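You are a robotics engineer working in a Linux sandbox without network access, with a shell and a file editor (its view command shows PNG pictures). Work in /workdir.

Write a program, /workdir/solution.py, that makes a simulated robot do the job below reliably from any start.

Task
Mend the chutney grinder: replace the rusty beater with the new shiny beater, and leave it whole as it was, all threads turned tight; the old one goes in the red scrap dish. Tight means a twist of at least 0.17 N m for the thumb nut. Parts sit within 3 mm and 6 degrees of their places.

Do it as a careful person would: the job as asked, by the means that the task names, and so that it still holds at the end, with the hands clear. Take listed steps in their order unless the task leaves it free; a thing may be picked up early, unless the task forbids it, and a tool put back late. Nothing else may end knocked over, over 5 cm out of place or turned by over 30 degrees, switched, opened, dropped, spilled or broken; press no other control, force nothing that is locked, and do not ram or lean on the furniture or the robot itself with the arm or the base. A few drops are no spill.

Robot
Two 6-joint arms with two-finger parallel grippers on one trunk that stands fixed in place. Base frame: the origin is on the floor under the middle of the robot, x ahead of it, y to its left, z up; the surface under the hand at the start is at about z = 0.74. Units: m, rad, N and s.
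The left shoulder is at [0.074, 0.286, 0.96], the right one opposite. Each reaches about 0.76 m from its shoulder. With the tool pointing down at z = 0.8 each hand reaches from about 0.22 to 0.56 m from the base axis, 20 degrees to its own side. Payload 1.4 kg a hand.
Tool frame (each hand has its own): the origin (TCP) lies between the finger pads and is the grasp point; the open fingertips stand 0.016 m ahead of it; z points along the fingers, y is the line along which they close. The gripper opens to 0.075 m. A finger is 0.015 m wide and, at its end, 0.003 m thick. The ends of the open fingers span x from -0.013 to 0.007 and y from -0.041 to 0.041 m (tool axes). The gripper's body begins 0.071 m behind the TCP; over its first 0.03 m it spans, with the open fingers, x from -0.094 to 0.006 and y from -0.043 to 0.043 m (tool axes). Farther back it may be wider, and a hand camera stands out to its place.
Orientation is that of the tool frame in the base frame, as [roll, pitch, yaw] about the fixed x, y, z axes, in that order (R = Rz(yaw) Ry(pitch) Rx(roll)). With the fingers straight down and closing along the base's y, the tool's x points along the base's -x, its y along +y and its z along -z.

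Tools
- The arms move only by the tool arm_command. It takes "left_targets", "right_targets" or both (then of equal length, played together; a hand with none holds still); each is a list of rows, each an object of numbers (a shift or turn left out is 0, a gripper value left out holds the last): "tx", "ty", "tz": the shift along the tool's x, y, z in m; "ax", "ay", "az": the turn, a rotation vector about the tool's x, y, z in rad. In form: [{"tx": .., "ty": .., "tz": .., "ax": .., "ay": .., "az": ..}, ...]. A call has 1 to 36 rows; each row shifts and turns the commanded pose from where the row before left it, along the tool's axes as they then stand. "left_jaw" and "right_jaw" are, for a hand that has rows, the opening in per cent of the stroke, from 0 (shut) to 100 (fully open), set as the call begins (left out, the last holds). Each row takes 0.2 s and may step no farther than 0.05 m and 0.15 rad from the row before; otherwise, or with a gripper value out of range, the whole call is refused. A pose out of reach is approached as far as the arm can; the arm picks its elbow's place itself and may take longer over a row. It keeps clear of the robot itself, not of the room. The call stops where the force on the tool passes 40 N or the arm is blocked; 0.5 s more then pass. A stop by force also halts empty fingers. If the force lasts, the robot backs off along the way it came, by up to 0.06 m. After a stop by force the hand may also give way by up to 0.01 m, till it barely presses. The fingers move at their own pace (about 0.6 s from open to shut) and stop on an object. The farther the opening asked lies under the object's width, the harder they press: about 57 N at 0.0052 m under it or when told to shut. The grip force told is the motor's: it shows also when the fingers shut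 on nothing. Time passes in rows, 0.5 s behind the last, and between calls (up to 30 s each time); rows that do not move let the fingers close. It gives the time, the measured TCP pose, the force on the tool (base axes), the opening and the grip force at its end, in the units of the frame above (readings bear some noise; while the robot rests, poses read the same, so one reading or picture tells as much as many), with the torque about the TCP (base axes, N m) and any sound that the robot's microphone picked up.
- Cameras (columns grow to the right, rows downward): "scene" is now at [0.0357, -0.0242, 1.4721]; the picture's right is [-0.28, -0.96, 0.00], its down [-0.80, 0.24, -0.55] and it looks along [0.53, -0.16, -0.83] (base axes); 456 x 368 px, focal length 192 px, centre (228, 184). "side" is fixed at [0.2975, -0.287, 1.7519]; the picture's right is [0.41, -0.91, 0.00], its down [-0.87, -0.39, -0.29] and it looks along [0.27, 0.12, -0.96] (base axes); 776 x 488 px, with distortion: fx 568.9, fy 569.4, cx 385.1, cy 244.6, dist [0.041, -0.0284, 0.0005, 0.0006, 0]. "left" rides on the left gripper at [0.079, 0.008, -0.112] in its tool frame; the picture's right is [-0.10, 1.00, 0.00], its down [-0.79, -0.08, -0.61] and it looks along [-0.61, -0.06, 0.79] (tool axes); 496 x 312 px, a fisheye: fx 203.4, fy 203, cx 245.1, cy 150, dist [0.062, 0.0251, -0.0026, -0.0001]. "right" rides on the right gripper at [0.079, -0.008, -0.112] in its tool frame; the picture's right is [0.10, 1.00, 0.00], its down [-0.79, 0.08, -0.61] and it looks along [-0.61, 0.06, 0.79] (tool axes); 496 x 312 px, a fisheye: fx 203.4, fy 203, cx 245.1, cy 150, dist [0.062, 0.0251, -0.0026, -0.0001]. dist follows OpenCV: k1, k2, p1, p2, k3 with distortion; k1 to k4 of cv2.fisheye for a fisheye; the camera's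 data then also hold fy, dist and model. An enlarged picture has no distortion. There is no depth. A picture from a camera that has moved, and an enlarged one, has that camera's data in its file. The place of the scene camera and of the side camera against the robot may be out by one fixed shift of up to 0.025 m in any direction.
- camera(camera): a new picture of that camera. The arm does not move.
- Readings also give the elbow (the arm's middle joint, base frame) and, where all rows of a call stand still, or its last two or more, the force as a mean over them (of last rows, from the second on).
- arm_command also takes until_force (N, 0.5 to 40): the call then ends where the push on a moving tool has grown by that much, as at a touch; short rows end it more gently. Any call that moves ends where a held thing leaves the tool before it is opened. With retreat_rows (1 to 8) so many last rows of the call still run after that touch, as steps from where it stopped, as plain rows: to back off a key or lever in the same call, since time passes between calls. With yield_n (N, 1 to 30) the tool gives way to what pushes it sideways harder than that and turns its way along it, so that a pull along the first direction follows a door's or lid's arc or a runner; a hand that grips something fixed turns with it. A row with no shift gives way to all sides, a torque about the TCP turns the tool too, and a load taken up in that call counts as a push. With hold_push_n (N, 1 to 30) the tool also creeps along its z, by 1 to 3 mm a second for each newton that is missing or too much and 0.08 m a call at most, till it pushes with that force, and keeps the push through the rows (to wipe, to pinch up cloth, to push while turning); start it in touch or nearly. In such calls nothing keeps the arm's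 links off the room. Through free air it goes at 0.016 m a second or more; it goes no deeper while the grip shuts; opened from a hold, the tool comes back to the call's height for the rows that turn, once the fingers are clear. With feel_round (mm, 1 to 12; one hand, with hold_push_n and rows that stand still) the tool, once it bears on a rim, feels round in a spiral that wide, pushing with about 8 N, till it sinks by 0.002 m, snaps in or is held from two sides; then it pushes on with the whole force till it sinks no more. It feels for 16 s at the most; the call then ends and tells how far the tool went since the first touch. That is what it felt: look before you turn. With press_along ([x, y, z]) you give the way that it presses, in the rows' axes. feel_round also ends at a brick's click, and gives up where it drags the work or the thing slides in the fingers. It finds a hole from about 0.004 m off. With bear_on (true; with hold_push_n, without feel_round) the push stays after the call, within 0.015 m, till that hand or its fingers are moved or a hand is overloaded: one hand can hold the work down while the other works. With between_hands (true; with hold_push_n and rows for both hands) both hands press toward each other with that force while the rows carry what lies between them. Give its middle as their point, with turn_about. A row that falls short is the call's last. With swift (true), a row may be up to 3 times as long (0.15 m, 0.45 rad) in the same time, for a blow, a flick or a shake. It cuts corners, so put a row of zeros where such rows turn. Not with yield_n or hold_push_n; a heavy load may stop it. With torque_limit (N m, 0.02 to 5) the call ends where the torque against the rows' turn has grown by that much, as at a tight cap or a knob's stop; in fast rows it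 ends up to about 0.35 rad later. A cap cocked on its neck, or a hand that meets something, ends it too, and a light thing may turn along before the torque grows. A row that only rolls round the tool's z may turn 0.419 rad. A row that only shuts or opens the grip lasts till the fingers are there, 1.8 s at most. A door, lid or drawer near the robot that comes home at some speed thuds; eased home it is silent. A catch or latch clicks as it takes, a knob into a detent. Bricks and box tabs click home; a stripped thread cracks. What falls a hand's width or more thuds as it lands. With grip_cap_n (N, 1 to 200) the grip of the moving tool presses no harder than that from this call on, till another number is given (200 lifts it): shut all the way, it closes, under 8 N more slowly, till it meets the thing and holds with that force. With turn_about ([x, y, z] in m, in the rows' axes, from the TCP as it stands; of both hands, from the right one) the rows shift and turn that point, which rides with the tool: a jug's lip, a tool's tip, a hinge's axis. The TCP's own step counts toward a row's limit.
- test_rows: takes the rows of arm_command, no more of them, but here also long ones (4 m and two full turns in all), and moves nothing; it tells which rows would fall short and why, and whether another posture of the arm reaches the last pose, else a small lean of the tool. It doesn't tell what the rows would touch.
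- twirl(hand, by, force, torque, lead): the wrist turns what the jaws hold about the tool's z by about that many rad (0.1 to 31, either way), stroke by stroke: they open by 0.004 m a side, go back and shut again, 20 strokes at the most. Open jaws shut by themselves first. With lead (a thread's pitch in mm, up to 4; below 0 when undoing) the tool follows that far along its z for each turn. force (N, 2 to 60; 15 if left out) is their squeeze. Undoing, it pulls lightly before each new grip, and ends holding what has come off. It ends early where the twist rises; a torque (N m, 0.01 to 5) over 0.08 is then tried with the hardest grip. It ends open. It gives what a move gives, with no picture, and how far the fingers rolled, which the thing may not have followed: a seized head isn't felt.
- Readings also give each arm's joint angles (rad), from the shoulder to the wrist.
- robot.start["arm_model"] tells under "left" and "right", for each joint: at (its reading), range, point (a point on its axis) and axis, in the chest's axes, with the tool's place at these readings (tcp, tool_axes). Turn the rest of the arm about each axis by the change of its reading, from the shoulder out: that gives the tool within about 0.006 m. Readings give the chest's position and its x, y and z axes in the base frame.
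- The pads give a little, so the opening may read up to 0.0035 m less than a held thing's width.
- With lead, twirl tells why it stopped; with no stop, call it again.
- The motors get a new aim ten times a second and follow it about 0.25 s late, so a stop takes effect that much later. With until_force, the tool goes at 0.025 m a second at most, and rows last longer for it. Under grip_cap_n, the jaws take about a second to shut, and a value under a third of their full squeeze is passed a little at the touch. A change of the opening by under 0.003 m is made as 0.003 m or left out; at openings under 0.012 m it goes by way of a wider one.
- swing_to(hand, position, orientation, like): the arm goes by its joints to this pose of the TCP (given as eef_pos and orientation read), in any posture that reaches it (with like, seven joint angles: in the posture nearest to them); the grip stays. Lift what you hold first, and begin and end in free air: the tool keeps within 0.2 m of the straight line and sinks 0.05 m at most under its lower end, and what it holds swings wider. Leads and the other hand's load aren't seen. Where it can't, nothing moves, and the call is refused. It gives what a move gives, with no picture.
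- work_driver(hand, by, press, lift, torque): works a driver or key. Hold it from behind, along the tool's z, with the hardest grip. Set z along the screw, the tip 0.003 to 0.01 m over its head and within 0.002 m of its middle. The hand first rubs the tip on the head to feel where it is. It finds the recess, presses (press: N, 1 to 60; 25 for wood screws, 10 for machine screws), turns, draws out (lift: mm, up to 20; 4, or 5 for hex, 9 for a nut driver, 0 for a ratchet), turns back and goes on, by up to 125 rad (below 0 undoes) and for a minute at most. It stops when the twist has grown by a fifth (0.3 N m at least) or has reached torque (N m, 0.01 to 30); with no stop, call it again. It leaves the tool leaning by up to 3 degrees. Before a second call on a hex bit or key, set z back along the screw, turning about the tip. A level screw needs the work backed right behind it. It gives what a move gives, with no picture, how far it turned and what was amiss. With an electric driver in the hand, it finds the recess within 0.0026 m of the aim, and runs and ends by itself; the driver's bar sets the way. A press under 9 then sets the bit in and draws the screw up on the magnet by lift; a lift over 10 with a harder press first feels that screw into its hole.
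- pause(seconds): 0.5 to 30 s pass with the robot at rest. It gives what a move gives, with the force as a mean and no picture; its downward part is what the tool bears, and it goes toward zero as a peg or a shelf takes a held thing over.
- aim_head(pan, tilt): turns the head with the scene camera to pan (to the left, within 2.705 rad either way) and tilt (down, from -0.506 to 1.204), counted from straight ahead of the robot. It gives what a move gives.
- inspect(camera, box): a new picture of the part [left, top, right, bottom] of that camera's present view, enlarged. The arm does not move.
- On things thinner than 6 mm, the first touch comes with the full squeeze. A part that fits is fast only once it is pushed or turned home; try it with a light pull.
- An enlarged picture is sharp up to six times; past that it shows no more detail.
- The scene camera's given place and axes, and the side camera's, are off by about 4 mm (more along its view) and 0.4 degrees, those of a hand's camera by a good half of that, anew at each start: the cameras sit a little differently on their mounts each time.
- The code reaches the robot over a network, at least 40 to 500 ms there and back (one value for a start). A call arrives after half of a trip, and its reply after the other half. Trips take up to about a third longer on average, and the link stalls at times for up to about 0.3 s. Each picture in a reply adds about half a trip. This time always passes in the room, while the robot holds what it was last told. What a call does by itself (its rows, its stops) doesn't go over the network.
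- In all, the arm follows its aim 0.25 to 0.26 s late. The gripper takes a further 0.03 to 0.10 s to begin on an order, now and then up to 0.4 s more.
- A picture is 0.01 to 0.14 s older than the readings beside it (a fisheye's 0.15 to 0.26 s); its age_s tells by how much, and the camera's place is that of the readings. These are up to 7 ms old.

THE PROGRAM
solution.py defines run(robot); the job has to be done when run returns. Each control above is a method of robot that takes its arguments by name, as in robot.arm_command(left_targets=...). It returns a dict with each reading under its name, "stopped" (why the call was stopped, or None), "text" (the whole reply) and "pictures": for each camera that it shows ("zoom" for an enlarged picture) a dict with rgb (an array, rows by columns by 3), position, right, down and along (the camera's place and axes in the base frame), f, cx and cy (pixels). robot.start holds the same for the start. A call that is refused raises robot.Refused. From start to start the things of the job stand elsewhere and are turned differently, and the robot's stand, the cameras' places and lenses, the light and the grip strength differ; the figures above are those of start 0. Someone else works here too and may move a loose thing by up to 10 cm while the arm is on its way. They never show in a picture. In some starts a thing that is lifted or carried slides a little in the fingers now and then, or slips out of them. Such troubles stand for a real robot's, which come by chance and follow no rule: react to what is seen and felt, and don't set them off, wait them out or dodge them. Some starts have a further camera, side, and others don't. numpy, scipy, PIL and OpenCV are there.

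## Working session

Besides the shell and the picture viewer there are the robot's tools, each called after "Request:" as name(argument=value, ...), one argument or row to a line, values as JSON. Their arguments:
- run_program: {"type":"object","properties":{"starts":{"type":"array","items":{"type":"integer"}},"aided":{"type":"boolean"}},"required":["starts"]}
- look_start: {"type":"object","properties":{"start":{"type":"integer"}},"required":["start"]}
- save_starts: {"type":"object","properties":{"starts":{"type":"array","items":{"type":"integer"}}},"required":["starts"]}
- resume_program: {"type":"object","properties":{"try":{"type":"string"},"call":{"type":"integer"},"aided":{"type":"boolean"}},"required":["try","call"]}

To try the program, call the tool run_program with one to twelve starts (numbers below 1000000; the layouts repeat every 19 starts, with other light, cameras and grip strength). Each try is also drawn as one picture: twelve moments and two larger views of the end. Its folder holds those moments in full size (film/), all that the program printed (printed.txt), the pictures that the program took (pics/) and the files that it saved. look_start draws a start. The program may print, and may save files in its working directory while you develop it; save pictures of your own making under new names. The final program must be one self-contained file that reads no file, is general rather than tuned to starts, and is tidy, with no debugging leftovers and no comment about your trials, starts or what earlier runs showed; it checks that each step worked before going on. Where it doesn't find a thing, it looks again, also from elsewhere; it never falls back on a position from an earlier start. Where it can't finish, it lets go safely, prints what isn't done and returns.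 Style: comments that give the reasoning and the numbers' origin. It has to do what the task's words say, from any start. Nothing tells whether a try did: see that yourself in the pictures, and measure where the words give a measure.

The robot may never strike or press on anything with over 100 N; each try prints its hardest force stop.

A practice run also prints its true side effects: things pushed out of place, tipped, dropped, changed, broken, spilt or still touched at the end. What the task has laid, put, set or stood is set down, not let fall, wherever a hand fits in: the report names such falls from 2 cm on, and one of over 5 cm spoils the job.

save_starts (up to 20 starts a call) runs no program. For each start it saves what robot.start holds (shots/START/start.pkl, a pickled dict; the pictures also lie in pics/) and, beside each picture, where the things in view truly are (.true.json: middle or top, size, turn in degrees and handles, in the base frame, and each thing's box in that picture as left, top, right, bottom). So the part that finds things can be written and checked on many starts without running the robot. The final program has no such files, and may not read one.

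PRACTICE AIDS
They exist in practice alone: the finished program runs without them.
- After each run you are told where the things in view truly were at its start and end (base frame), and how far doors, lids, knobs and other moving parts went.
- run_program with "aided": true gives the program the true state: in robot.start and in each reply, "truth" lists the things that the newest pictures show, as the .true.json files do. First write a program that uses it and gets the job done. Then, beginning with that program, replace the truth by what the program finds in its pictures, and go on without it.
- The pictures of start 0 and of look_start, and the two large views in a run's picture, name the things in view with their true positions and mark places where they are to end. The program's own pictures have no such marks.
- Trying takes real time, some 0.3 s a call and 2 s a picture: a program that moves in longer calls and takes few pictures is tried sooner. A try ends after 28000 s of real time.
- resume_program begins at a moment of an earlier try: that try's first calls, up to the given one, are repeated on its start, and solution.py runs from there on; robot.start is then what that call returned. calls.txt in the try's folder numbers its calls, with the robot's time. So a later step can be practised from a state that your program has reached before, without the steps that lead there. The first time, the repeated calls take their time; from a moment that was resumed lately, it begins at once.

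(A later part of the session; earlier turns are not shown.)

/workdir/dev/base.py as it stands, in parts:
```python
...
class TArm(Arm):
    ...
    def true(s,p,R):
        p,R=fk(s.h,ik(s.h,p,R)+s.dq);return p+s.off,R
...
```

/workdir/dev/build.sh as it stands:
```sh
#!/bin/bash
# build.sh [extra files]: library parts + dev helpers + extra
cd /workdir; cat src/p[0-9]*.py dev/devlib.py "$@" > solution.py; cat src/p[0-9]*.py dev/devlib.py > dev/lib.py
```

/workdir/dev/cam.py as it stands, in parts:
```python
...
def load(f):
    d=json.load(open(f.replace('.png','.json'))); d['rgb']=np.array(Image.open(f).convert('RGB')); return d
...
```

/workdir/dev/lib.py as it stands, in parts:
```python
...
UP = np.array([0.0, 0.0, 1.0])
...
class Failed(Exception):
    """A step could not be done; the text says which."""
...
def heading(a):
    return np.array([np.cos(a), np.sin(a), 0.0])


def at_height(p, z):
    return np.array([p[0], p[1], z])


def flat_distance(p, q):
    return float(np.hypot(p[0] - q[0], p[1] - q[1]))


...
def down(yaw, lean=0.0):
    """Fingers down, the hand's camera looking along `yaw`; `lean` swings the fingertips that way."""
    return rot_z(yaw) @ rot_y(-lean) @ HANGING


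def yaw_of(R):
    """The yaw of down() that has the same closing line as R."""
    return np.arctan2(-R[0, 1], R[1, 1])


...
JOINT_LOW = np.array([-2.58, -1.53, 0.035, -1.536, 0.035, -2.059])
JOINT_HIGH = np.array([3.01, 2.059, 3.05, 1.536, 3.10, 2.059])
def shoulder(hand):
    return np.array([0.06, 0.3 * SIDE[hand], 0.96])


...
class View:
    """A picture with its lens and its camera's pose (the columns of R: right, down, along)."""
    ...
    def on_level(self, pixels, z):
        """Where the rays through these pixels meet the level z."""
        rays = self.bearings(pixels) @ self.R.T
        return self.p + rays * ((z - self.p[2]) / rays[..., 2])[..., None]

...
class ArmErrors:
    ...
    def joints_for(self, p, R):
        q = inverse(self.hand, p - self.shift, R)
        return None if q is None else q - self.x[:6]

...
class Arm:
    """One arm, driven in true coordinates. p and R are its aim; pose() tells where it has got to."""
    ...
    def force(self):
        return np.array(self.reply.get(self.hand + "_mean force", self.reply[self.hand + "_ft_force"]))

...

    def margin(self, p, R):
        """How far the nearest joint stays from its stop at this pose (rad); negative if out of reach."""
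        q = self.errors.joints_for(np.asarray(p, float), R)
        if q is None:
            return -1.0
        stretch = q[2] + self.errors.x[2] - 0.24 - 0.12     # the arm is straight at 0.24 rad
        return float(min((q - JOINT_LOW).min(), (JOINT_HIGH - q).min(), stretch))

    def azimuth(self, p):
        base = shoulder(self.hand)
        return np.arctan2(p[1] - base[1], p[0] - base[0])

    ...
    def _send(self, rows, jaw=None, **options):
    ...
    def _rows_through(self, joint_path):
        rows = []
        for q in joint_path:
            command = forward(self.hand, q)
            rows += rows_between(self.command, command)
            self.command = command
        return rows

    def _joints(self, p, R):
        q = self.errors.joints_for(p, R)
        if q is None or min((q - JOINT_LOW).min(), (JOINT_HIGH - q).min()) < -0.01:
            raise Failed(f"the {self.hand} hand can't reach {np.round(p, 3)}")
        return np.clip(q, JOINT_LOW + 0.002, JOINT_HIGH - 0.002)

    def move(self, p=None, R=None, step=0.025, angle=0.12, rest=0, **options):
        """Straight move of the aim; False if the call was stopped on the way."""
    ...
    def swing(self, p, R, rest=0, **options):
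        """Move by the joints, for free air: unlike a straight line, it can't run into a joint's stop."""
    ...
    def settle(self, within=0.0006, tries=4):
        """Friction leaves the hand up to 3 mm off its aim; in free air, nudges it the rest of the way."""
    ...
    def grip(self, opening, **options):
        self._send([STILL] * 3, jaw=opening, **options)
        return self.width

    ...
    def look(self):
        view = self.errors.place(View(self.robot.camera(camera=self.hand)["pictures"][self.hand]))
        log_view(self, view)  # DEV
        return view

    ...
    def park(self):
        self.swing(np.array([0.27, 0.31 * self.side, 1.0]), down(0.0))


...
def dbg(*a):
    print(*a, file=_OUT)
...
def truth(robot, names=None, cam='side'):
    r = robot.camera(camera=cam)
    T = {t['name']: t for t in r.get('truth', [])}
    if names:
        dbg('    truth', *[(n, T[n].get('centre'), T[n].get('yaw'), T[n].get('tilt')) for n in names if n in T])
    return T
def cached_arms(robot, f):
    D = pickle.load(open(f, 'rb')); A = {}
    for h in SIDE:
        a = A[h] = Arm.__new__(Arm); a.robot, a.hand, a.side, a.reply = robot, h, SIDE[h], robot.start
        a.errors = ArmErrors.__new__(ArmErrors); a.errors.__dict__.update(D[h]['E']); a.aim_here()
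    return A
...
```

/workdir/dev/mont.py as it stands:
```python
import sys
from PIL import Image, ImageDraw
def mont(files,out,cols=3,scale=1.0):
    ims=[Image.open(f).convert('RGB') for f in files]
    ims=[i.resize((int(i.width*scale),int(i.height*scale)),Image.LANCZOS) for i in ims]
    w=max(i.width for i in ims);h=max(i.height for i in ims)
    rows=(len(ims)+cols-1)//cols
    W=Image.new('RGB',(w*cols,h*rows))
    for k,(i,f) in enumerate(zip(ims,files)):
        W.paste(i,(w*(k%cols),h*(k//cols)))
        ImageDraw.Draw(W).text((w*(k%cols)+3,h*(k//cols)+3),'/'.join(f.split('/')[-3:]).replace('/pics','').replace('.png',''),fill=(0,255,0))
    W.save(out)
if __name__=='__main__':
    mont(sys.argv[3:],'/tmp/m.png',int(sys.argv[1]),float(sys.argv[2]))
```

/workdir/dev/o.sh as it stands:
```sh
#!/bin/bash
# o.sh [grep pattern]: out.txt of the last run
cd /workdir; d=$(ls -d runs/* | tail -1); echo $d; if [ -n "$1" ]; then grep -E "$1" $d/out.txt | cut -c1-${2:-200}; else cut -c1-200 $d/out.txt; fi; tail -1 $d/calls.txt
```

Request:
run_program(
  starts=[4],
  aided=true,
)

```text
start 4: the program ran to its end; ended at 67 s after 35 calls; force stops 3, the hardest at 40 N; side effects: none; picture: runs/016_start4/film.png
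truly, at the start (base frame, m): chutney jar middle [0.486, 0.043, 0.795], turned -110.0 degrees; shiny beater middle [0.602, -0.151, 0.749], turned 86.0 degrees; thumb nut middle [0.494, 0.064, 0.827], turned -110.0 degrees; chutney jar lid middle [0.488, 0.048, 0.864], turned -110.0 degrees; rusty beater middle [0.494, 0.064, 0.799], turned -110.0 degrees; scrap dish top [0.714, -0.282, 0.744], turned 40.0 degrees; pressing disc middle [0.328, 0.362, 0.769], turned -90.0 degrees; pierced cup middle [0.423, 0.362, 0.773], turned -90.0 degrees; red gift box right inner wall middle [0.393, 0.568, 0.741], turned to 0.0 degrees (shut 90.0, open 0.0); filter lid middle [0.323, 0.262, 0.753], turned -90.0 degrees; red gift box right wall top middle [0.393, 0.605, 0.741], turned to 0.0 degrees (shut 90.0, open 0.0); red gift box right front ear middle [0.304, 0.655, 0.741], turned to -0.0 degrees (shut 90.0, open 0.0); brass tray middle [0.398, -0.333, 0.748], turned -90.0 degrees; filter pot middle [0.423, 0.257, 0.775], turned -90.0 degrees; red gift box right outer wall middle [0.393, 0.642, 0.741], turned to -0.0 degrees (shut 90.0, open 0.0); red gift box right back ear middle [0.482, 0.655, 0.741], turned to 0.0 degrees (shut 90.0, open 0.0)
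truly, at the end (base frame, m): chutney jar middle [0.486, 0.043, 0.795], turned -110.0 degrees; shiny beater middle [0.602, -0.151, 0.749], turned 86.0 degrees; thumb nut middle [0.494, 0.064, 0.827], turned -110.0 degrees; chutney jar lid middle [0.488, 0.048, 0.864], turned -110.0 degrees; rusty beater middle [0.494, 0.064, 0.799], turned -110.0 degrees; scrap dish top [0.714, -0.282, 0.744], turned 40.0 degrees; napkin middle [0.632, 0.313, 0.758], its own corners [[0.551, 0.354, 0.741], [0.606, 0.26, 0.741], [0.758, 0.276, 0.741], [0.608, 0.364, 0.747]], 20% lying open; leaflet middle [0.776, 0.035, 0.889], turned -91.0 degrees; brass tray middle [0.398, -0.333, 0.748], turned -90.0 degrees; filter pot middle [0.423, 0.257, 0.775], turned -90.0 degrees; saffron packet middle [0.603, 0.515, 0.749], turned -5.0 degrees; pierced cup middle [0.423, 0.362, 0.773], turned -90.0 degrees; filter lid middle [0.323, 0.262, 0.753], turned -90.0 degrees; pressing disc middle [0.328, 0.362, 0.769], turned -90.0 degrees
truly, parts that move: red gift box right inner wall turns from 90 (shut) to 0 (open) degrees: 0 at the start, 0 to 0 on the way, 0 at the end; red gift box right wall top turns from 90 (shut) to 0 (open) degrees: 0 at the start, 0 to 0 on the way, 0 at the end; red gift box right front ear turns from 90 (shut) to 0 (open) degrees: -0 at the start, -0 to -0 on the way, -0 at the end; red gift box right outer wall turns from 90 (shut) to 0 (open) degrees: -0 at the start, -0 to -0 on the way, -0 at the end; red gift box right back ear turns from 90 (shut) to 0 (open) degrees: 0 at the start, 0 to 0 on the way, 0 at the end; red gift box right lid wing turns from 90 (shut) to 0 (open) degrees: 0 at the start, 0 to 0 on the way, 0 at the end
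```

```bash
cd /workdir && dev/o.sh "^   q|^left|^right"
```

```text
runs/016_start4
left [-0.      0.0139 -0.007   0.0715  0.0032 -0.0602]
   q [0.1    0.95   0.7    1.38   1.5708 0.6   ] diff [ 0.003   0.01   -0.025   0.015  -0.0018 -0.001 ] [ 0.   -0.03 -0.02] [-7.7  2.3 -1.1] [0.5256 0.2214 0.9084] False
   q [0.1    0.95   0.6    1.38   1.5708 0.6   ] diff [ 0.001  -0.001  -0.003  -0.005  -0.0018  0.    ] [-0.01 -0.08  0.  ] [-7.5  0.4 -2. ] [0.546  0.22   0.9314] False
   q [0.1    0.95   0.5    1.38   1.5708 0.6   ] diff [ 0.001   0.015  -0.034  -0.031   0.0002  0.    ] [-0.02 -0.33  0.06] [-9.2  0.9 -2.3] [0.5734 0.2173 0.9571] False
   q [0.1    0.95   0.45   1.38   1.5708 0.6   ] diff [-0.001   0.012  -0.026  -0.05    0.0002  0.    ] [-0.04 -0.45  0.06] [-6.9  1.1 -2.6] [0.5842 0.2169 0.971 ] False
   q [0.1    0.95   0.4    1.38   1.5708 0.6   ] diff [ 0.001   0.095   0.045  -0.078   0.0002  0.    ] [-0.03  0.05  0.02] [ 5.  -0.5  1.2] [0.5867 0.2159 0.9245] True
   q [0.1    0.95   0.35   1.38   1.5708 0.6   ] diff [ 0.005   0.005   0.053  -0.071   0.0022  0.    ] [-0.04 -0.03  0.  ] [ 0.8  1.1 -2.5] [0.5913 0.2142 0.9816] True
   q [0.1    0.95   0.6    1.38   1.5708 0.6   ] diff [ 0.003   0.024  -0.05    0.004   0.0022  0.    ] [-0.05 -0.18  0.04] [ 8.7 -0.2  0.7] [0.5513 0.2193 0.9316] False
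   q [0.1    1.15   0.5    1.     1.5708 0.    ] diff [-0.002  -0.012   0.006  -0.012  -0.0018 -0.003 ] [ 0.   -0.05 -0.01] [-9.2  1.3 -2.1] [0.6417 0.238  0.871 ] False
   q [0.1    1.15   0.45   1.     1.5708 0.    ] diff [-0.001  -0.019   0.046  -0.01   -0.0018 -0.003 ] [0.03 0.08 0.  ] [ 0.3  0.4 -0.3] [0.6438 0.2368 0.8779] False
   q [0.1    1.15   0.4    1.     1.5708 0.    ] diff [-0.001  -0.035   0.063  -0.028  -0.0018 -0.003 ] [-0.05  0.    0.03] [-2.8  0.1 -2.1] [0.6549 0.2357 0.8973] False
   q [0.1    1.15   0.35   1.     1.5708 0.    ] diff [-0.001  -0.038   0.076  -0.031  -0.0018 -0.003 ] [-0.01  0.06  0.  ] [ 6.7 -1.3  1.3] [0.662  0.2347 0.9125] False
   q [0.1    1.2    0.5    0.7    1.5708 0.    ] diff [-0.001  -0.041   0.072  -0.033   0.0002 -0.002 ] [ 0.01  0.04 -0.01] [-7.2  0.7 -0.9] [0.6991 0.2317 0.864 ] False
   q [0.1    1.2    0.45   0.7    1.5708 0.    ] diff [-0.001  -0.036   0.054  -0.026   0.0002 -0.002 ] [-0.04 -0.06 -0.01] [-7.5  0.5 -1. ] [0.7102 0.2301 0.8859] False
   q [0.1    1.2    0.4    0.7    1.5708 0.    ] diff [-0.001  -0.018   0.017  -0.019   0.0002 -0.002 ] [-0.01 -0.08  0.01] [-15.4   0.6  -2.3] [0.7216 0.2291 0.9064] False
right [ 0.      0.016  -0.004  -0.0079 -0.0042  0.0762]
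   q [-0.05    0.95    0.7     1.38    1.5708  0.6   ] diff [-0.001   0.008  -0.023   0.015   0.0022  0.004 ] [-0.01  0.    0.03] [-9.2  0.7 -0.9] [ 0.5399 -0.3006  0.9118] False
   q [-0.05    0.95    0.6     1.38    1.5708  0.6   ] diff [-0.002   0.001  -0.003   0.006   0.0022  0.004 ] [ 0.   -0.03  0.02] [-6.6  0.8 -1.8] [ 0.5577 -0.3027  0.9351] False
   q [-0.05    0.95    0.5     1.38    1.5708  0.6   ] diff [-0.004   0.001  -0.004   0.004   0.0022  0.004 ] [-0.05 -0.02  0.01] [-7.4 -0.1 -2.6] [ 0.5748 -0.3043  0.9625] False
   q [-0.05    0.95    0.45    1.38    1.5708  0.6   ] diff [-0.004   0.029  -0.066   0.039   0.0022  0.004 ] [ 0.   -0.05  0.  ] [-4.3  0.8 -0.2] [ 0.5824 -0.3048  0.9781] False
   q [-0.05    0.95    0.4     1.38    1.5708  0.6   ] diff [-0.004   0.047  -0.103   0.053   0.0022  0.004 ] [-0.03 -0.04 -0.02] [-3.1  0.1  0.4] [ 0.5898 -0.3053  0.9931] False
   q [-0.05    0.95    0.35    1.38    1.5708  0.6   ] diff [-0.004   0.038  -0.083   0.037   0.0032  0.004 ] [-0.01 -0.05 -0.04] [-1.8  0.   0.1] [ 0.5965 -0.3057  1.0071] False
   q [-0.05    0.95    0.6     1.38    1.5708  0.6   ] diff [-0.008   0.001  -0.003   0.004   0.0002  0.004 ] [-0.03 -0.06 -0.02] [-5.8  0.4 -0.9] [ 0.5578 -0.3045  0.9352] False
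   q [-0.05    1.15    0.5     1.      1.5708  0.    ] diff [-0.004   0.007  -0.02    0.018   0.0022  0.    ] [ 0.01 -0.04 -0.06] [-8.2 -0.2 -0.8] [ 0.6447 -0.3325  0.8753] False
   q [-0.05    1.15    0.45    1.      1.5708  0.    ] diff [-0.004  -0.005   0.004   0.005   0.0022  0.    ] [-0.04  0.01 -0.03] [-2.9  0.1 -1. ] [ 0.6531 -0.3333  0.8912] False
   q [-0.05    1.15    0.4     1.      1.5708  0.    ] diff [-0.006  -0.007   0.008   0.002   0.0022  0.    ] [-0.03  0.01 -0.04] [-2.5  0.6  0. ] [ 0.6616 -0.3339  0.9078] False
   q [-0.05    1.15    0.35    1.      1.5708  0.    ] diff [-0.006   0.     -0.01    0.009   0.0022  0.    ] [-0.03 -0.03  0.01] [-3.8  0.9 -0.4] [ 0.6701 -0.3348  0.9259] False
   q [-0.05    1.2     0.5     0.7     1.5708  0.    ] diff [-0.004  -0.013   0.013   0.003   0.0032 -0.002 ] [-0.04  0.06  0.07] [-0.6  0.2  0.8] [ 0.7051 -0.336   0.8767] False
   q [-0.05    1.2     0.45    0.7     1.5708  0.    ] diff [-0.002   0.037  -0.08    0.05    0.0052  0.    ] [-0.02 -0.01  0.02] [ 1.  -0.8  0.4] [ 0.7154 -0.3352  0.8935] False
35 67.2 s arm_command
```

```bash
cd /workdir
python3 - <<'EOF'
s=open('/workdir/src/p3_arm.py').read()
old=s[s.index('    def margin(self'):s.index('    def azimuth')]
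new='''    def margin(self, p, R):
        """How far the nearest joint stays from its stop at this pose (rad); negative if out of reach."""
        q = self.errors.joints_for(np.asarray(p, float), R)
        if q is None:
            return -1.0
        # The stops hold for the readings and for the true angles alike. The elbow is straight at
        # 0.24 rad; under 0.5 rad the arm wanders by centimetres and friction reads as a large force.
        both = np.array([q, q + self.errors.x[:6]])
        return float(min((both - JOINT_LOW).min(), (JOINT_HIGH - both).min(), both[:, 2].min() - 0.5))

'''
open('/workdir/src/p3_arm.py','w').write(s.replace(old,new))
EOF
dev/build.sh; cat > dev/lay.py <<'EOF'
import json,glob,numpy as np
LAY=[]
for s in range(19):
    T={}
    for f in glob.glob(f'/workdir/shots/{s}/pics/*.true.json'):
        for t in json.load(open(f))['things']: T[t['name']]=t
    LAY.append(T)
EOF
python3 - <<'EOF'
import sys; sys.path.insert(0,'/workdir/dev')
from lib import *
from lay import LAY
class Rb: start=pickle.load(open('/workdir/shots/0/start.pkl','rb'))
L,R=Arm(Rb,'left'),Arm(Rb,'right')
for s,T in enumerate(LAY):
    c=np.array(T['thumb nut']['centre']);y=np.radians(T['thumb nut']['yaw'])
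    out=[]
    for a in (L,R):
        best=max(((min(a.margin(at_height(c,0.882),Q),a.margin(at_height(c,0.882)-0.03*Q[:,2],Q)),f,l) for f in (0,1) for l in np.arange(-0.6,0.61,0.15) for Q in [down(y+f*np.pi,l)]))
        out.append('%s fin m=%.2f f%d l%.2f'%(a.hand[0],*best))
    print(s,c[:2],round(np.degrees(y)),*out)
print('work spots')
for c in ((0.40,-0.08),(0.42,-0.10),(0.44,-0.11),(0.45,-0.08),(0.40,-0.13)):
    c=np.array([*c,0]);az=R.azimuth(c)
    print(c,round(flat_distance(c,shoulder('right')),3),[[round(R.margin(at_height(c,z),down(az+r)),2) for r in (0,0.5,1,1.5)] for z in (0.83,0.885,0.925)])
    for y in (120,135,150,165,180):
        y=np.radians(y);print('    holder',round(np.degrees(y)),round(L.margin(c+0.105*heading(y)+[0,0,0.822],down(y+np.pi,1.05)),2),L.errors.joints_for(c+0.105*heading(y)+[0,0,0.822],down(y+np.pi,1.05)).round(2),'lid',[round(R.margin(at_height(c,0.925),down(y+f*np.pi)),2) for f in (0,1)])
EOF
```

```text
0 [ 0.423 -0.076] -46 l fin m=0.92 f0 l0.60 r fin m=0.41 f1 l-0.60
1 [ 0.379 -0.097] -127 l fin m=0.20 f1 l-0.60 r fin m=0.92 f1 l0.60
2 [0.488 0.091] -97 l fin m=0.42 f1 l-0.60 r fin m=0.11 f1 l0.60
3 [0.495 0.094] -72 l fin m=0.78 f0 l0.60 r fin m=-1.00 f1 l0.60
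4 [0.494 0.064] -110 l fin m=0.11 f1 l-0.45 r fin m=0.45 f1 l0.60
5 [0.388 0.003] -72 l fin m=1.02 f0 l0.60 r fin m=0.56 f1 l0.60
6 [ 0.402 -0.025] -72 l fin m=1.00 f0 l0.60 r fin m=0.50 f1 l0.60
7 [0.433 0.072] -81 l fin m=0.81 f0 l0.60 r fin m=0.51 f1 l0.60
8 [ 0.374 -0.015] -83 l fin m=0.94 f0 l0.60 r fin m=0.76 f1 l0.60
9 [ 0.39  -0.018] -22 l fin m=1.06 f0 l0.60 r fin m=0.62 f0 l0.60
10 [0.425 0.086] -123 l fin m=0.30 f0 l-0.15 r fin m=0.85 f1 l0.60
11 [0.492 0.076] -54 l fin m=0.99 f0 l0.60 r fin m=-1.00 f1 l0.60
12 [0.498 0.106] -113 l fin m=0.08 f1 l0.00 r fin m=0.09 f1 l0.60
13 [ 0.442 -0.035] -107 l fin m=0.37 f0 l0.60 r fin m=0.91 f1 l0.60
14 [ 0.438 -0.016] -71 l fin m=0.94 f0 l0.60 r fin m=0.43 f0 l-0.60
15 [ 0.416 -0.005] -116 l fin m=0.36 f1 l-0.60 r fin m=1.04 f1 l0.60
16 [ 0.448 -0.036] -32 l fin m=0.98 f0 l0.60 r fin m=0.49 f0 l0.60
17 [ 0.415 -0.02 ] -78 l fin m=0.92 f0 l0.60 r fin m=0.57 f1 l0.60
18 [0.513 0.117] -79 l fin m=0.60 f0 l0.60 r fin m=-1.00 f1 l0.60
work spots
[ 0.4  -0.08  0.  ] 0.405 [[0.51, 0.52, 0.56, 0.61], [0.32, 0.34, 0.38, 0.43], [0.17, 0.19, 0.23, 0.28]]
    holder 120 0.5 [ 0.68  0.36  2.55 -0.79  1.25 -0.19] lid [0.28, 0.29]
    holder 135 0.46 [ 0.89  0.35  2.59 -0.85  1.66  0.05] lid [0.31, 0.27]
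    holder 150 0.56 [ 1.08  0.38  2.49 -0.71  2.04  0.3 ] lid [0.12, 0.24]
    holder 165 0.75 [ 1.21  0.46  2.27 -0.39  2.35  0.61] lid [-0.16, 0.21]
    holder 180 0.55 [1.28 0.62 1.91 0.15 2.55 1.03] lid [-0.44, 0.19]
[ 0.42 -0.1   0.  ] 0.412 [[0.48, 0.5, 0.54, 0.6], [0.3, 0.32, 0.36, 0.41], [0.14, 0.16, 0.21, 0.26]]
    holder 120 0.62 [ 0.69  0.43  2.43 -0.74  1.26 -0.18] lid [0.27, 0.27]
    holder 135 0.58 [ 0.88  0.42  2.47 -0.79  1.65  0.05] lid [0.3, 0.24]
    holder 150 0.67 [ 1.05  0.45  2.38 -0.67  2.02  0.28] lid [0.04, 0.21]
    holder 165 0.77 [ 1.18  0.53  2.16 -0.36  2.33  0.58] lid [-0.23, 0.18]
    holder 180 0.56 [1.25 0.69 1.79 0.16 2.54 0.98] lid [-0.52, 0.16]
[ 0.44 -0.11  0.  ] 0.425 [[0.44, 0.46, 0.5, 0.56], [0.25, 0.27, 0.32, 0.38], [0.08, 0.11, 0.16, 0.23]]
    holder 120 0.72 [ 0.67  0.48  2.33 -0.69  1.25 -0.19] lid [0.25, 0.23]
    holder 135 0.67 [ 0.85  0.46  2.38 -0.75  1.63  0.03] lid [0.27, 0.2]
    holder 150 0.76 [ 1.02  0.49  2.29 -0.64  1.99  0.26] lid [-0.0, 0.16]
    holder 165 0.8 [ 1.14  0.58  2.08 -0.35  2.3   0.54] lid [-0.28, 0.13]
    holder 180 0.58 [1.21 0.73 1.72 0.15 2.52 0.93] lid [-0.57, 0.1]
[ 0.45 -0.08  0.  ] 0.448 [[0.34, 0.36, 0.42, 0.49], [0.13, 0.16, 0.23, 0.31], [-0.12, -0.05, 0.06, 0.15]]
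    holder 120 0.68 [ 0.59  0.46  2.37 -0.69  1.17 -0.24] lid [0.17, 0.16]
    holder 135 0.61 [ 0.76  0.43  2.44 -0.78  1.55 -0.01] lid [0.21, 0.12]
    holder 150 0.67 [ 0.94  0.45  2.38 -0.7   1.93  0.22] lid [0.04, 0.07]
    holder 165 0.84 [ 1.08  0.52  2.2  -0.45  2.26  0.49] lid [-0.23, 0.01]
    holder 180 0.61 [1.17 0.66 1.87 0.01 2.49 0.86] lid [-0.52, -0.05]
[ 0.4  -0.13  0.  ] 0.38 [[0.58, 0.59, 0.63, 0.67], [0.39, 0.41, 0.44, 0.48], [0.25, 0.26, 0.29, 0.33]]
    holder 120 0.64 [ 0.8   0.45  2.41 -0.75  1.36 -0.12] lid [0.34, 0.33]
    holder 135 0.64 [ 0.98  0.44  2.41 -0.76  1.74  0.1 ] lid [0.28, 0.31]
    holder 150 0.76 [ 1.15  0.49  2.29 -0.59  2.1   0.34] lid [0.01, 0.29]
    holder 165 0.71 [ 1.26  0.59  2.04 -0.24  2.39  0.65] lid [-0.27, 0.27]
    holder 180 0.53 [1.31 0.77 1.62 0.33 2.57 1.09] lid [-0.56, 0.26]
```

```bash
cd /workdir && python3 dev/mont.py 2 1.3 runs/011_start4/film/04*.png start0/pics/000_scene.png; python3 - <<'EOF'
import sys; sys.path.insert(0,'/workdir/dev')
from lib import *
from lay import LAY
class Rb: start=pickle.load(open('/workdir/shots/0/start.pkl','rb'))
L,R=Arm(Rb,'left'),Arm(Rb,'right')
H=lambda a,c,y,l:a.margin(at_height(c+0.105*heading(y),0.822),down(y+np.pi,l))
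for s,T in enumerate(LAY):
    c=np.array(T['thumb nut']['centre']);y=np.radians(T['thumb nut']['yaw'])
    g=np.array([0.43,-0.09,0]);
    print(s,c[:2],round(np.degrees(y)),[[round(min(H(R,c+(g-c)*u,y+(ye-y)*u,l) for u in np.linspace(0,1,11)),2) for ye in np.radians([-150,-165,-180])] for l in (0.5,0.75,1.05)])
for l in (0.5,0.75,1.05): print(l,[round(H(L,g,np.radians(y),l),2) for y in (-135,-150,-165,-180,165,150,135)])
EOF
```

```text
0 [ 0.423 -0.076] -46 [[-0.09, -0.09, -0.09], [-1.0, -1.0, -1.0], [-1.0, -1.0, -1.0]]
1 [ 0.379 -0.097] -127 [[0.54, 0.53, 0.52], [0.32, 0.29, 0.27], [0.07, 0.02, -0.0]]
2 [0.488 0.091] -97 [[0.65, 0.69, 0.8], [0.39, 0.44, 0.57], [0.12, 0.19, 0.32]]
3 [0.495 0.094] -72 [[-1.0, -1.0, -1.0], [-1.0, -1.0, -1.0], [-0.16, -0.16, -0.16]]
4 [0.494 0.064] -110 [[0.65, 0.69, 0.8], [0.39, 0.44, 0.58], [0.12, 0.19, 0.33]]
5 [0.388 0.003] -72 [[0.6, 0.6, 0.6], [0.39, 0.4, 0.4], [0.12, 0.13, 0.13]]
6 [ 0.402 -0.025] -72 [[0.52, 0.52, 0.52], [0.39, 0.39, 0.39], [0.12, 0.13, 0.13]]
7 [0.433 0.072] -81 [[0.65, 0.69, 0.75], [0.39, 0.44, 0.5], [0.12, 0.17, 0.23]]
8 [ 0.374 -0.015] -83 [[0.65, 0.64, 0.64], [0.39, 0.38, 0.38], [0.12, 0.11, 0.11]]
9 [ 0.39  -0.018] -22 [[-1.0, -1.0, -1.0], [-1.0, -1.0, -1.0], [-1.0, -1.0, -1.0]]
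10 [0.425 0.086] -123 [[0.65, 0.69, 0.8], [0.39, 0.44, 0.58], [0.12, 0.19, 0.33]]
11 [0.492 0.076] -54 [[-1.0, -1.0, -1.0], [-1.0, -1.0, -1.0], [-1.0, -1.0, -1.0]]
12 [0.498 0.106] -113 [[0.65, 0.69, 0.8], [0.39, 0.44, 0.6], [0.12, 0.19, 0.37]]
13 [ 0.442 -0.035] -107 [[0.65, 0.68, 0.71], [0.39, 0.42, 0.45], [0.12, 0.15, 0.18]]
14 [ 0.438 -0.016] -71 [[0.49, 0.49, 0.49], [0.36, 0.36, 0.36], [0.12, 0.14, 0.14]]
15 [ 0.416 -0.005] -116 [[0.65, 0.68, 0.71], [0.39, 0.42, 0.45], [0.12, 0.16, 0.19]]
16 [ 0.448 -0.036] -32 [[-1.0, -1.0, -1.0], [-1.0, -1.0, -1.0], [-1.0, -1.0, -1.0]]
17 [ 0.415 -0.02 ] -78 [[0.64, 0.64, 0.64], [0.39, 0.4, 0.41], [0.12, 0.14, 0.15]]
18 [0.513 0.117] -79 [[-1.0, -1.0, -1.0], [-0.0, -0.0, -0.0], [0.12, 0.19, 0.31]]
0.5 [-1.0, -0.13, 0.56, 0.86, 1.09, 1.21, 1.15]
0.75 [-1.0, -1.0, 0.65, 0.86, 1.02, 0.92, 0.86]
1.05 [-1.0, -1.0, 0.48, 0.58, 0.79, 0.66, 0.58]
```

View /tmp/m.png

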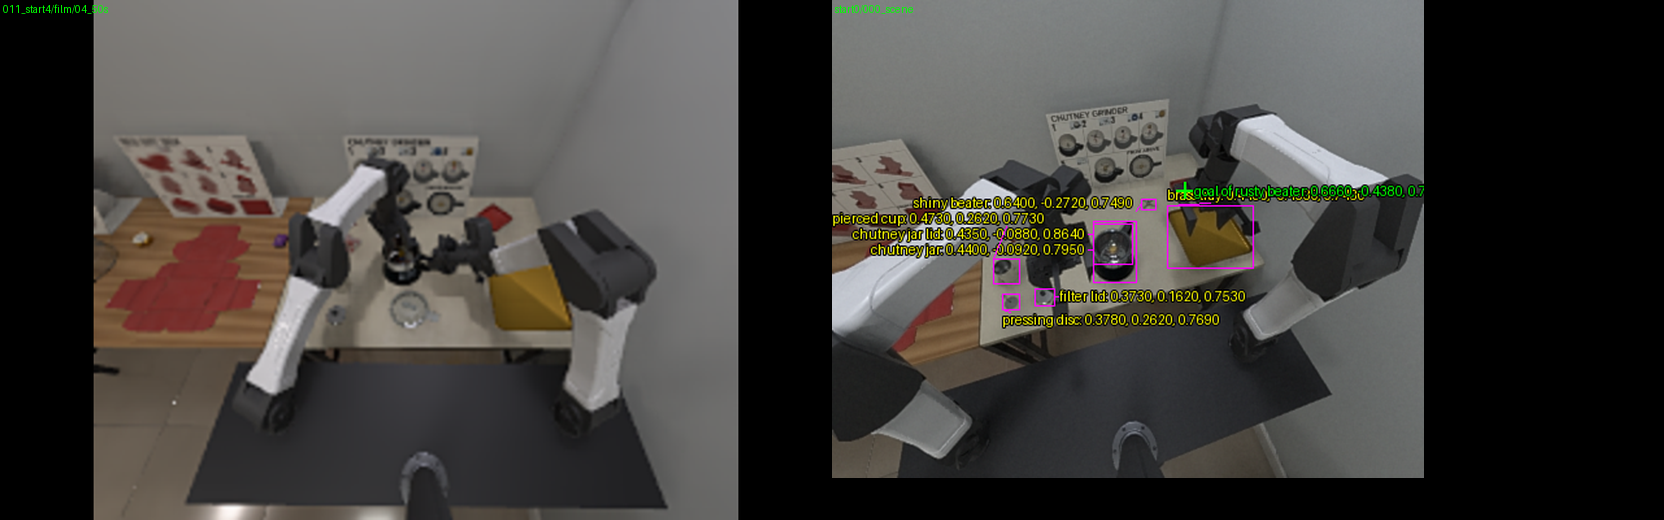

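```bash
cd /workdir && cat > src/p5_moves.py <<'EOF'
# ---------------------------------------------------------------- ways to take hold of the jar

class JarGrip:
    """A hold on the jar: by the lid's fin, or by the outer bar of the handle."""

    def __init__(self, arm, on_handle, flip, lean):
        self.arm, self.on_handle, self.flip, self.lean = arm, on_handle, flip, lean

    def pose(self, centre, yaw):
        # The fin stands from z 0.862 to 0.884; the handle's bar is 0.105 m from the axis.
        p = at_height(centre + 0.105 * heading(yaw), 0.822) if self.on_handle else at_height(centre, 0.882)
        return p, down(yaw + self.flip, self.lean)

    def margin(self, centre, yaw, back=0.0):
        p, R = self.pose(centre, yaw)
        return self.arm.margin(p - back * R[:, 2], R)


def plan_jar_moves(arms, start, goal):
    """Slides the jar from pose to pose (centre, yaw) in as few holds as the joints allow.

    Returns a list of (grip, centre, yaw). The jar keeps to the straight line; how far it has
    turned at each change of hold is searched on a grid.
    """
    grips = [JarGrip(arm, False, flip, lean) for arm in arms for flip in (0, np.pi)
             for lean in (0.0, 0.25, -0.25, 0.5, -0.5)]
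    grips += [JarGrip(arm, True, np.pi, lean) for arm in arms for lean in (0.75, 1.05)]
    nodes = np.array([(i, j) for i in range(7) for j in range(13)])
    poses = [(start[0] + (goal[0] - start[0]) * i / 6, start[1] + (goal[1] - start[1]) * j / 12) for i, j in nodes]
    held = np.array([[grip.margin(*pose) for pose in poses] for grip in grips])
    clear = np.array([[grip.margin(*pose, back=0.03) for pose in poses] for grip in grips])
    line = np.rint(nodes[:, None, None] + (nodes[None, :, None] - nodes[:, None, None])
                   * np.linspace(0, 1, 13)[:, None]).astype(int) @ [13, 1]
    room = np.minimum(held[:, line].min(-1), np.minimum(clear[:, :, None], clear[:, None, :]))
    # More than 0.15 rad of room gains nothing; beyond that an upright hand on the fin is surest.
    room = np.minimum(room, 0.15) - np.array([0.02 * abs(g.lean) + 0.02 * g.on_handle for g in grips])[:, None, None]
    choice, room = room.argmax(0), room.max(0)
    best, routes = room[0], [[0, n] for n in range(len(nodes))]
    for wanted in (0.05, 0.03, 0.0):
        if best[-1] > wanted:
            return [(grips[choice[a, b]], *poses[b]) for a, b in zip(routes[-1], routes[-1][1:])]
        through = np.minimum(best[:, None], room)
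        best, routes = through.max(0), [routes[m] + [n] for n, m in enumerate(through.argmax(0))]
    raise Failed("the jar stands where no hand can take hold of it")


EOF
dev/build.sh; python3 - <<'EOF'
import sys; sys.path.insert(0,'/workdir/dev')
from lib import *
from lay import LAY
class Rb: start=pickle.load(open('/workdir/shots/0/start.pkl','rb'))
L,R=Arm(Rb,'left'),Arm(Rb,'right')
for s,T in enumerate(LAY):
    c=at_height(T['thumb nut']['centre'],0);y=np.radians(T['thumb nut']['yaw'])
    tr=T['brass tray']['centre'];g=np.array([max(0.40,tr[0]-0.05),-0.09,0]);t=time.time()
    try: P=plan_jar_moves((R,L),(c,y),(g,np.radians(-225)))
    except Failed as e: print(s,e);continue
    print(s,c[:2],round(np.degrees(y)),[(p.arm.hand[0],'H' if p.on_handle else 'fin',round(p.flip),p.lean,cc[:2].round(2).tolist(),round(np.degrees(yy))) for p,cc,yy in P],round(time.time()-t,1))
EOF
```

```text
0 [ 0.423 -0.076] -46 [('r', 'fin', 3, 0.0, [0.4, -0.09], -225)] 0.2
1 [ 0.379 -0.097] -127 [('r', 'fin', 3, 0.0, [0.4, -0.09], -225)] 0.2
2 [0.488 0.091] -97 [('r', 'H', 3, 0.75, [0.45, -0.09], -225)] 0.2
3 [0.495 0.094] -72 [('l', 'fin', 0, 0.25, [0.45, 0.0], -85), ('r', 'fin', 3, 0.25, [0.4, -0.09], -225)] 0.2
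4 [0.494 0.064] -110 [('r', 'fin', 3, 0.5, [0.4, -0.09], -225)] 0.2
5 [0.388 0.003] -72 [('r', 'fin', 3, 0.0, [0.4, -0.09], -225)] 0.2
6 [ 0.402 -0.025] -72 [('r', 'fin', 3, 0.0, [0.4, -0.09], -225)] 0.2
7 [0.433 0.072] -81 [('r', 'fin', 3, 0.5, [0.4, -0.09], -225)] 0.2
8 [ 0.374 -0.015] -83 [('r', 'fin', 3, 0.0, [0.4, -0.09], -225)] 0.2
9 [ 0.39  -0.018] -22 [('r', 'fin', 3, 0.0, [0.4, -0.09], -225)] 0.2
10 [0.425 0.086] -123 [('r', 'fin', 3, 0.5, [0.4, -0.09], -225)] 0.2
11 [0.492 0.076] -54 [('l', 'fin', 0, 0.25, [0.45, -0.01], -82), ('r', 'fin', 3, 0.25, [0.4, -0.09], -225)] 0.2
12 [0.498 0.106] -113 [('r', 'H', 3, 0.75, [0.4, -0.09], -225)] 0.2
13 [ 0.442 -0.035] -107 [('r', 'fin', 3, 0.25, [0.4, -0.09], -225)] 0.2
14 [ 0.438 -0.016] -71 [('r', 'fin', 3, 0.25, [0.4, -0.09], -225)] 0.2
15 [ 0.416 -0.005] -116 [('r', 'fin', 3, 0.25, [0.4, -0.09], -225)] 0.2
16 [ 0.448 -0.036] -32 [('r', 'fin', 3, 0.0, [0.4, -0.09], -225)] 0.2
17 [ 0.415 -0.02 ] -78 [('r', 'fin', 3, 0.25, [0.4, -0.09], -225)] 0.2
18 [0.513 0.117] -79 [('l', 'fin', 0, 0.5, [0.49, 0.05], -103), ('r', 'fin', 3, 0.5, [0.45, -0.09], -225)] 0.2
```

```bash
cd /workdir && python3 - <<'EOF'
import sys; sys.path.insert(0,'/workdir/dev')
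from lib import *
S=pickle.load(open('/workdir/shots/0/start.pkl','rb'));v=View(S['pictures']['scene'])
for z in (0.85,0.89,0.9):
    print(z,v.on_level(np.array([[(1255-833)/1.3,348/1.3],[(1290-833)/1.3,326/1.3],[(1050-833)/1.3,368/1.3],[(1331-833)/1.3,393/1.3],[(1135-833)/1.3,445/1.3]]),z).round(3).tolist())
EOF
cat > dev/e7.py <<'EOF'
def jar_truth(robot):
    T=truth(robot);j=T['chutney jar'];y=np.radians(j['yaw'])
    return at_height(np.array(j['centre'])-0.023*heading(y),0),y,T
def take(g,c,y):
    a=g.arm;p,Q=g.pose(c,y)
    a.swing(at_height(p-0.05*Q[:,2],max(0.93,p[2]+0.08)) if not g.on_handle else p-0.06*Q[:,2]+0.04*UP,Q,jaw=0.05)
    a.move(p-0.03*Q[:,2]);a.move(p,step=0.01);a.settle(0.0015);return a.grip(0)
def run(robot):
    A=cached_arms(robot,'/workdir/runs/008_start5/cal.pkl');L,R=A['left'],A['right']
    L.park();R.park()
    c,y,T=jar_truth(robot);goal=(np.array([0.40,-0.08,0]),np.radians(-225))
    for g,c2,y2 in plan_jar_moves((R,L),(c,y),goal):
        take(g,c,y);a=g.arm
        n=int(abs(y2-y)/0.08)+2
        path=[g.pose(c+(c2-c)*u,y+(y2-y)*u) for u in np.arange(1,n+1)/n]
        path=[(p+0.003*UP,Q) for p,Q in path]
        a.p,a.R=path[-1];a._send(a._rows_through([a._joints(*x) for x in path]))
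        truth(robot,('chutney jar',));a.move(a.p-0.003*UP);a.grip(0.045);a.move(a.p-0.035*a.R[:,2]);c,y=c2,y2
    c,y,T=jar_truth(robot);dbg(c,np.degrees(y))
    take(JarGrip(L,True,np.pi,1.05),c,y);truth(robot,('chutney jar',))
    g=max((JarGrip(R,False,f,0) for f in (0,np.pi)),key=lambda g:g.margin(c,y,0.04))
    p,Q=g.pose(c,y);R.move(p+0.03*UP,Q);R.move(p,step=0.01);R.settle();R.grip(0)
    for k in range(10):
        R.move(R.p+0.003*UP)
        if 'pop' in R.reply['text']: break
    R.move(p+0.04*UP);R.look();truth(robot,('chutney jar','chutney jar lid'))
    tr=np.array(T['brass tray']['centre']);S=tr+[0.0,-0.04,0]
    Q2=down(yaw_of(Q)-0.6)
    R.move(at_height(S,0.922),Q2);R.move(at_height(S,0.80));R.move(at_height(S,0.778),step=0.005);truth(robot,('chutney jar','chutney jar lid'))
    R.grip(0.04);R.move(at_height(S,0.83));R.look();R.move(at_height(S,0.90));R.look();truth(robot,('chutney jar','chutney jar lid'))
    R.move(c+[0,0,0.90],down(R.azimuth(c)));R.look();L.look()
    robot.inspect(camera='scene',box=[150,100,330,260])
    pickle.dump((L.command,L.p,L.R,R.command,R.p,R.R),open('state.pkl','wb'))
EOF
dev/build.sh dev/e7.py
```

```text
0.85 [[0.06, -0.335, 0.85], [0.079, -0.444, 0.85], [0.153, 0.126, 0.85], [-0.064, -0.441, 0.85], [-0.028, -0.017, 0.85]]
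0.89 [[0.058, -0.315, 0.89], [0.077, -0.417, 0.89], [0.145, 0.116, 0.89], [-0.058, -0.414, 0.89], [-0.024, -0.017, 0.89]]
0.9 [[0.058, -0.31, 0.9], [0.076, -0.41, 0.9], [0.143, 0.114, 0.9], [-0.056, -0.407, 0.9], [-0.023, -0.017, 0.9]]
```

Request:
run_program(
  starts=[5],
  aided=true,
)

```text
start 5: the program ran to its end; ended at 61 s after 46 calls; force stops 0; side effects: chutney jar is still touched; picture: runs/017_start5/film.png
truly, at the start (base frame, m): chutney jar middle [0.395, -0.019, 0.795], turned -72.0 degrees; shiny beater middle [0.578, -0.137, 0.749], turned -78.0 degrees; sealing collar middle [0.388, 0.003, 0.813], turned -72.0 degrees; thumb nut middle [0.388, 0.003, 0.827], turned -72.0 degrees; chutney jar lid middle [0.393, -0.013, 0.864], turned -72.0 degrees; rusty beater middle [0.388, 0.003, 0.799], turned -72.0 degrees; scrap dish top [0.612, -0.295, 0.744], turned -92.0 degrees; brass tray middle [0.398, -0.333, 0.748], turned -90.0 degrees; filter lid middle [0.323, 0.262, 0.753], turned -90.0 degrees; filter pot middle [0.423, 0.257, 0.775], turned -90.0 degrees; pressing disc middle [0.328, 0.362, 0.769], turned -90.0 degrees; pierced cup middle [0.423, 0.362, 0.773], turned -90.0 degrees; red scrap dish middle [0.612, -0.295, 0.751], turned -92.0 degrees
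truly, at the end (base frame, m): chutney jar middle [0.374, -0.049, 0.795], turned 135.0 degrees; shiny beater middle [0.578, -0.137, 0.749], turned -78.0 degrees; sealing collar middle [0.391, -0.065, 0.813], turned 135.0 degrees; thumb nut middle [0.391, -0.065, 0.827], turned 135.0 degrees; chutney jar lid middle [0.393, -0.351, 0.764], turned 101.0 degrees; rusty beater middle [0.391, -0.065, 0.799], turned 135.0 degrees; scrap dish top [0.612, -0.295, 0.744], turned -92.0 degrees; filter lid middle [0.323, 0.262, 0.753], turned -90.0 degrees; filter pot middle [0.423, 0.257, 0.775], turned -90.0 degrees; brass tray middle [0.398, -0.333, 0.748], turned -90.0 degrees; pressing disc middle [0.328, 0.362, 0.769], turned -90.0 degrees; red scrap dish middle [0.612, -0.295, 0.751], turned -92.0 degrees; leaflet middle [0.757, 0.009, 0.889], turned -80.0 degrees; pierced cup middle [0.423, 0.362, 0.773], turned -90.0 degrees; napkin middle [0.632, 0.313, 0.758], its own corners [[0.551, 0.354, 0.741], [0.606, 0.26, 0.741], [0.758, 0.276, 0.741], [0.608, 0.364, 0.747]], 20% lying open
truly, parts that move: red gift box right inner wall turns from 90 (shut) to 0 (open) degrees: 0 at the start, 0 to 0 on the way, 0 at the end; red gift box right wall top turns from 90 (shut) to 0 (open) degrees: 0 at the start, 0 to 0 on the way, 0 at the end; red gift box right front ear turns from 90 (shut) to 0 (open) degrees: -0 at the start, -0 to -0 on the way, -0 at the end
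```

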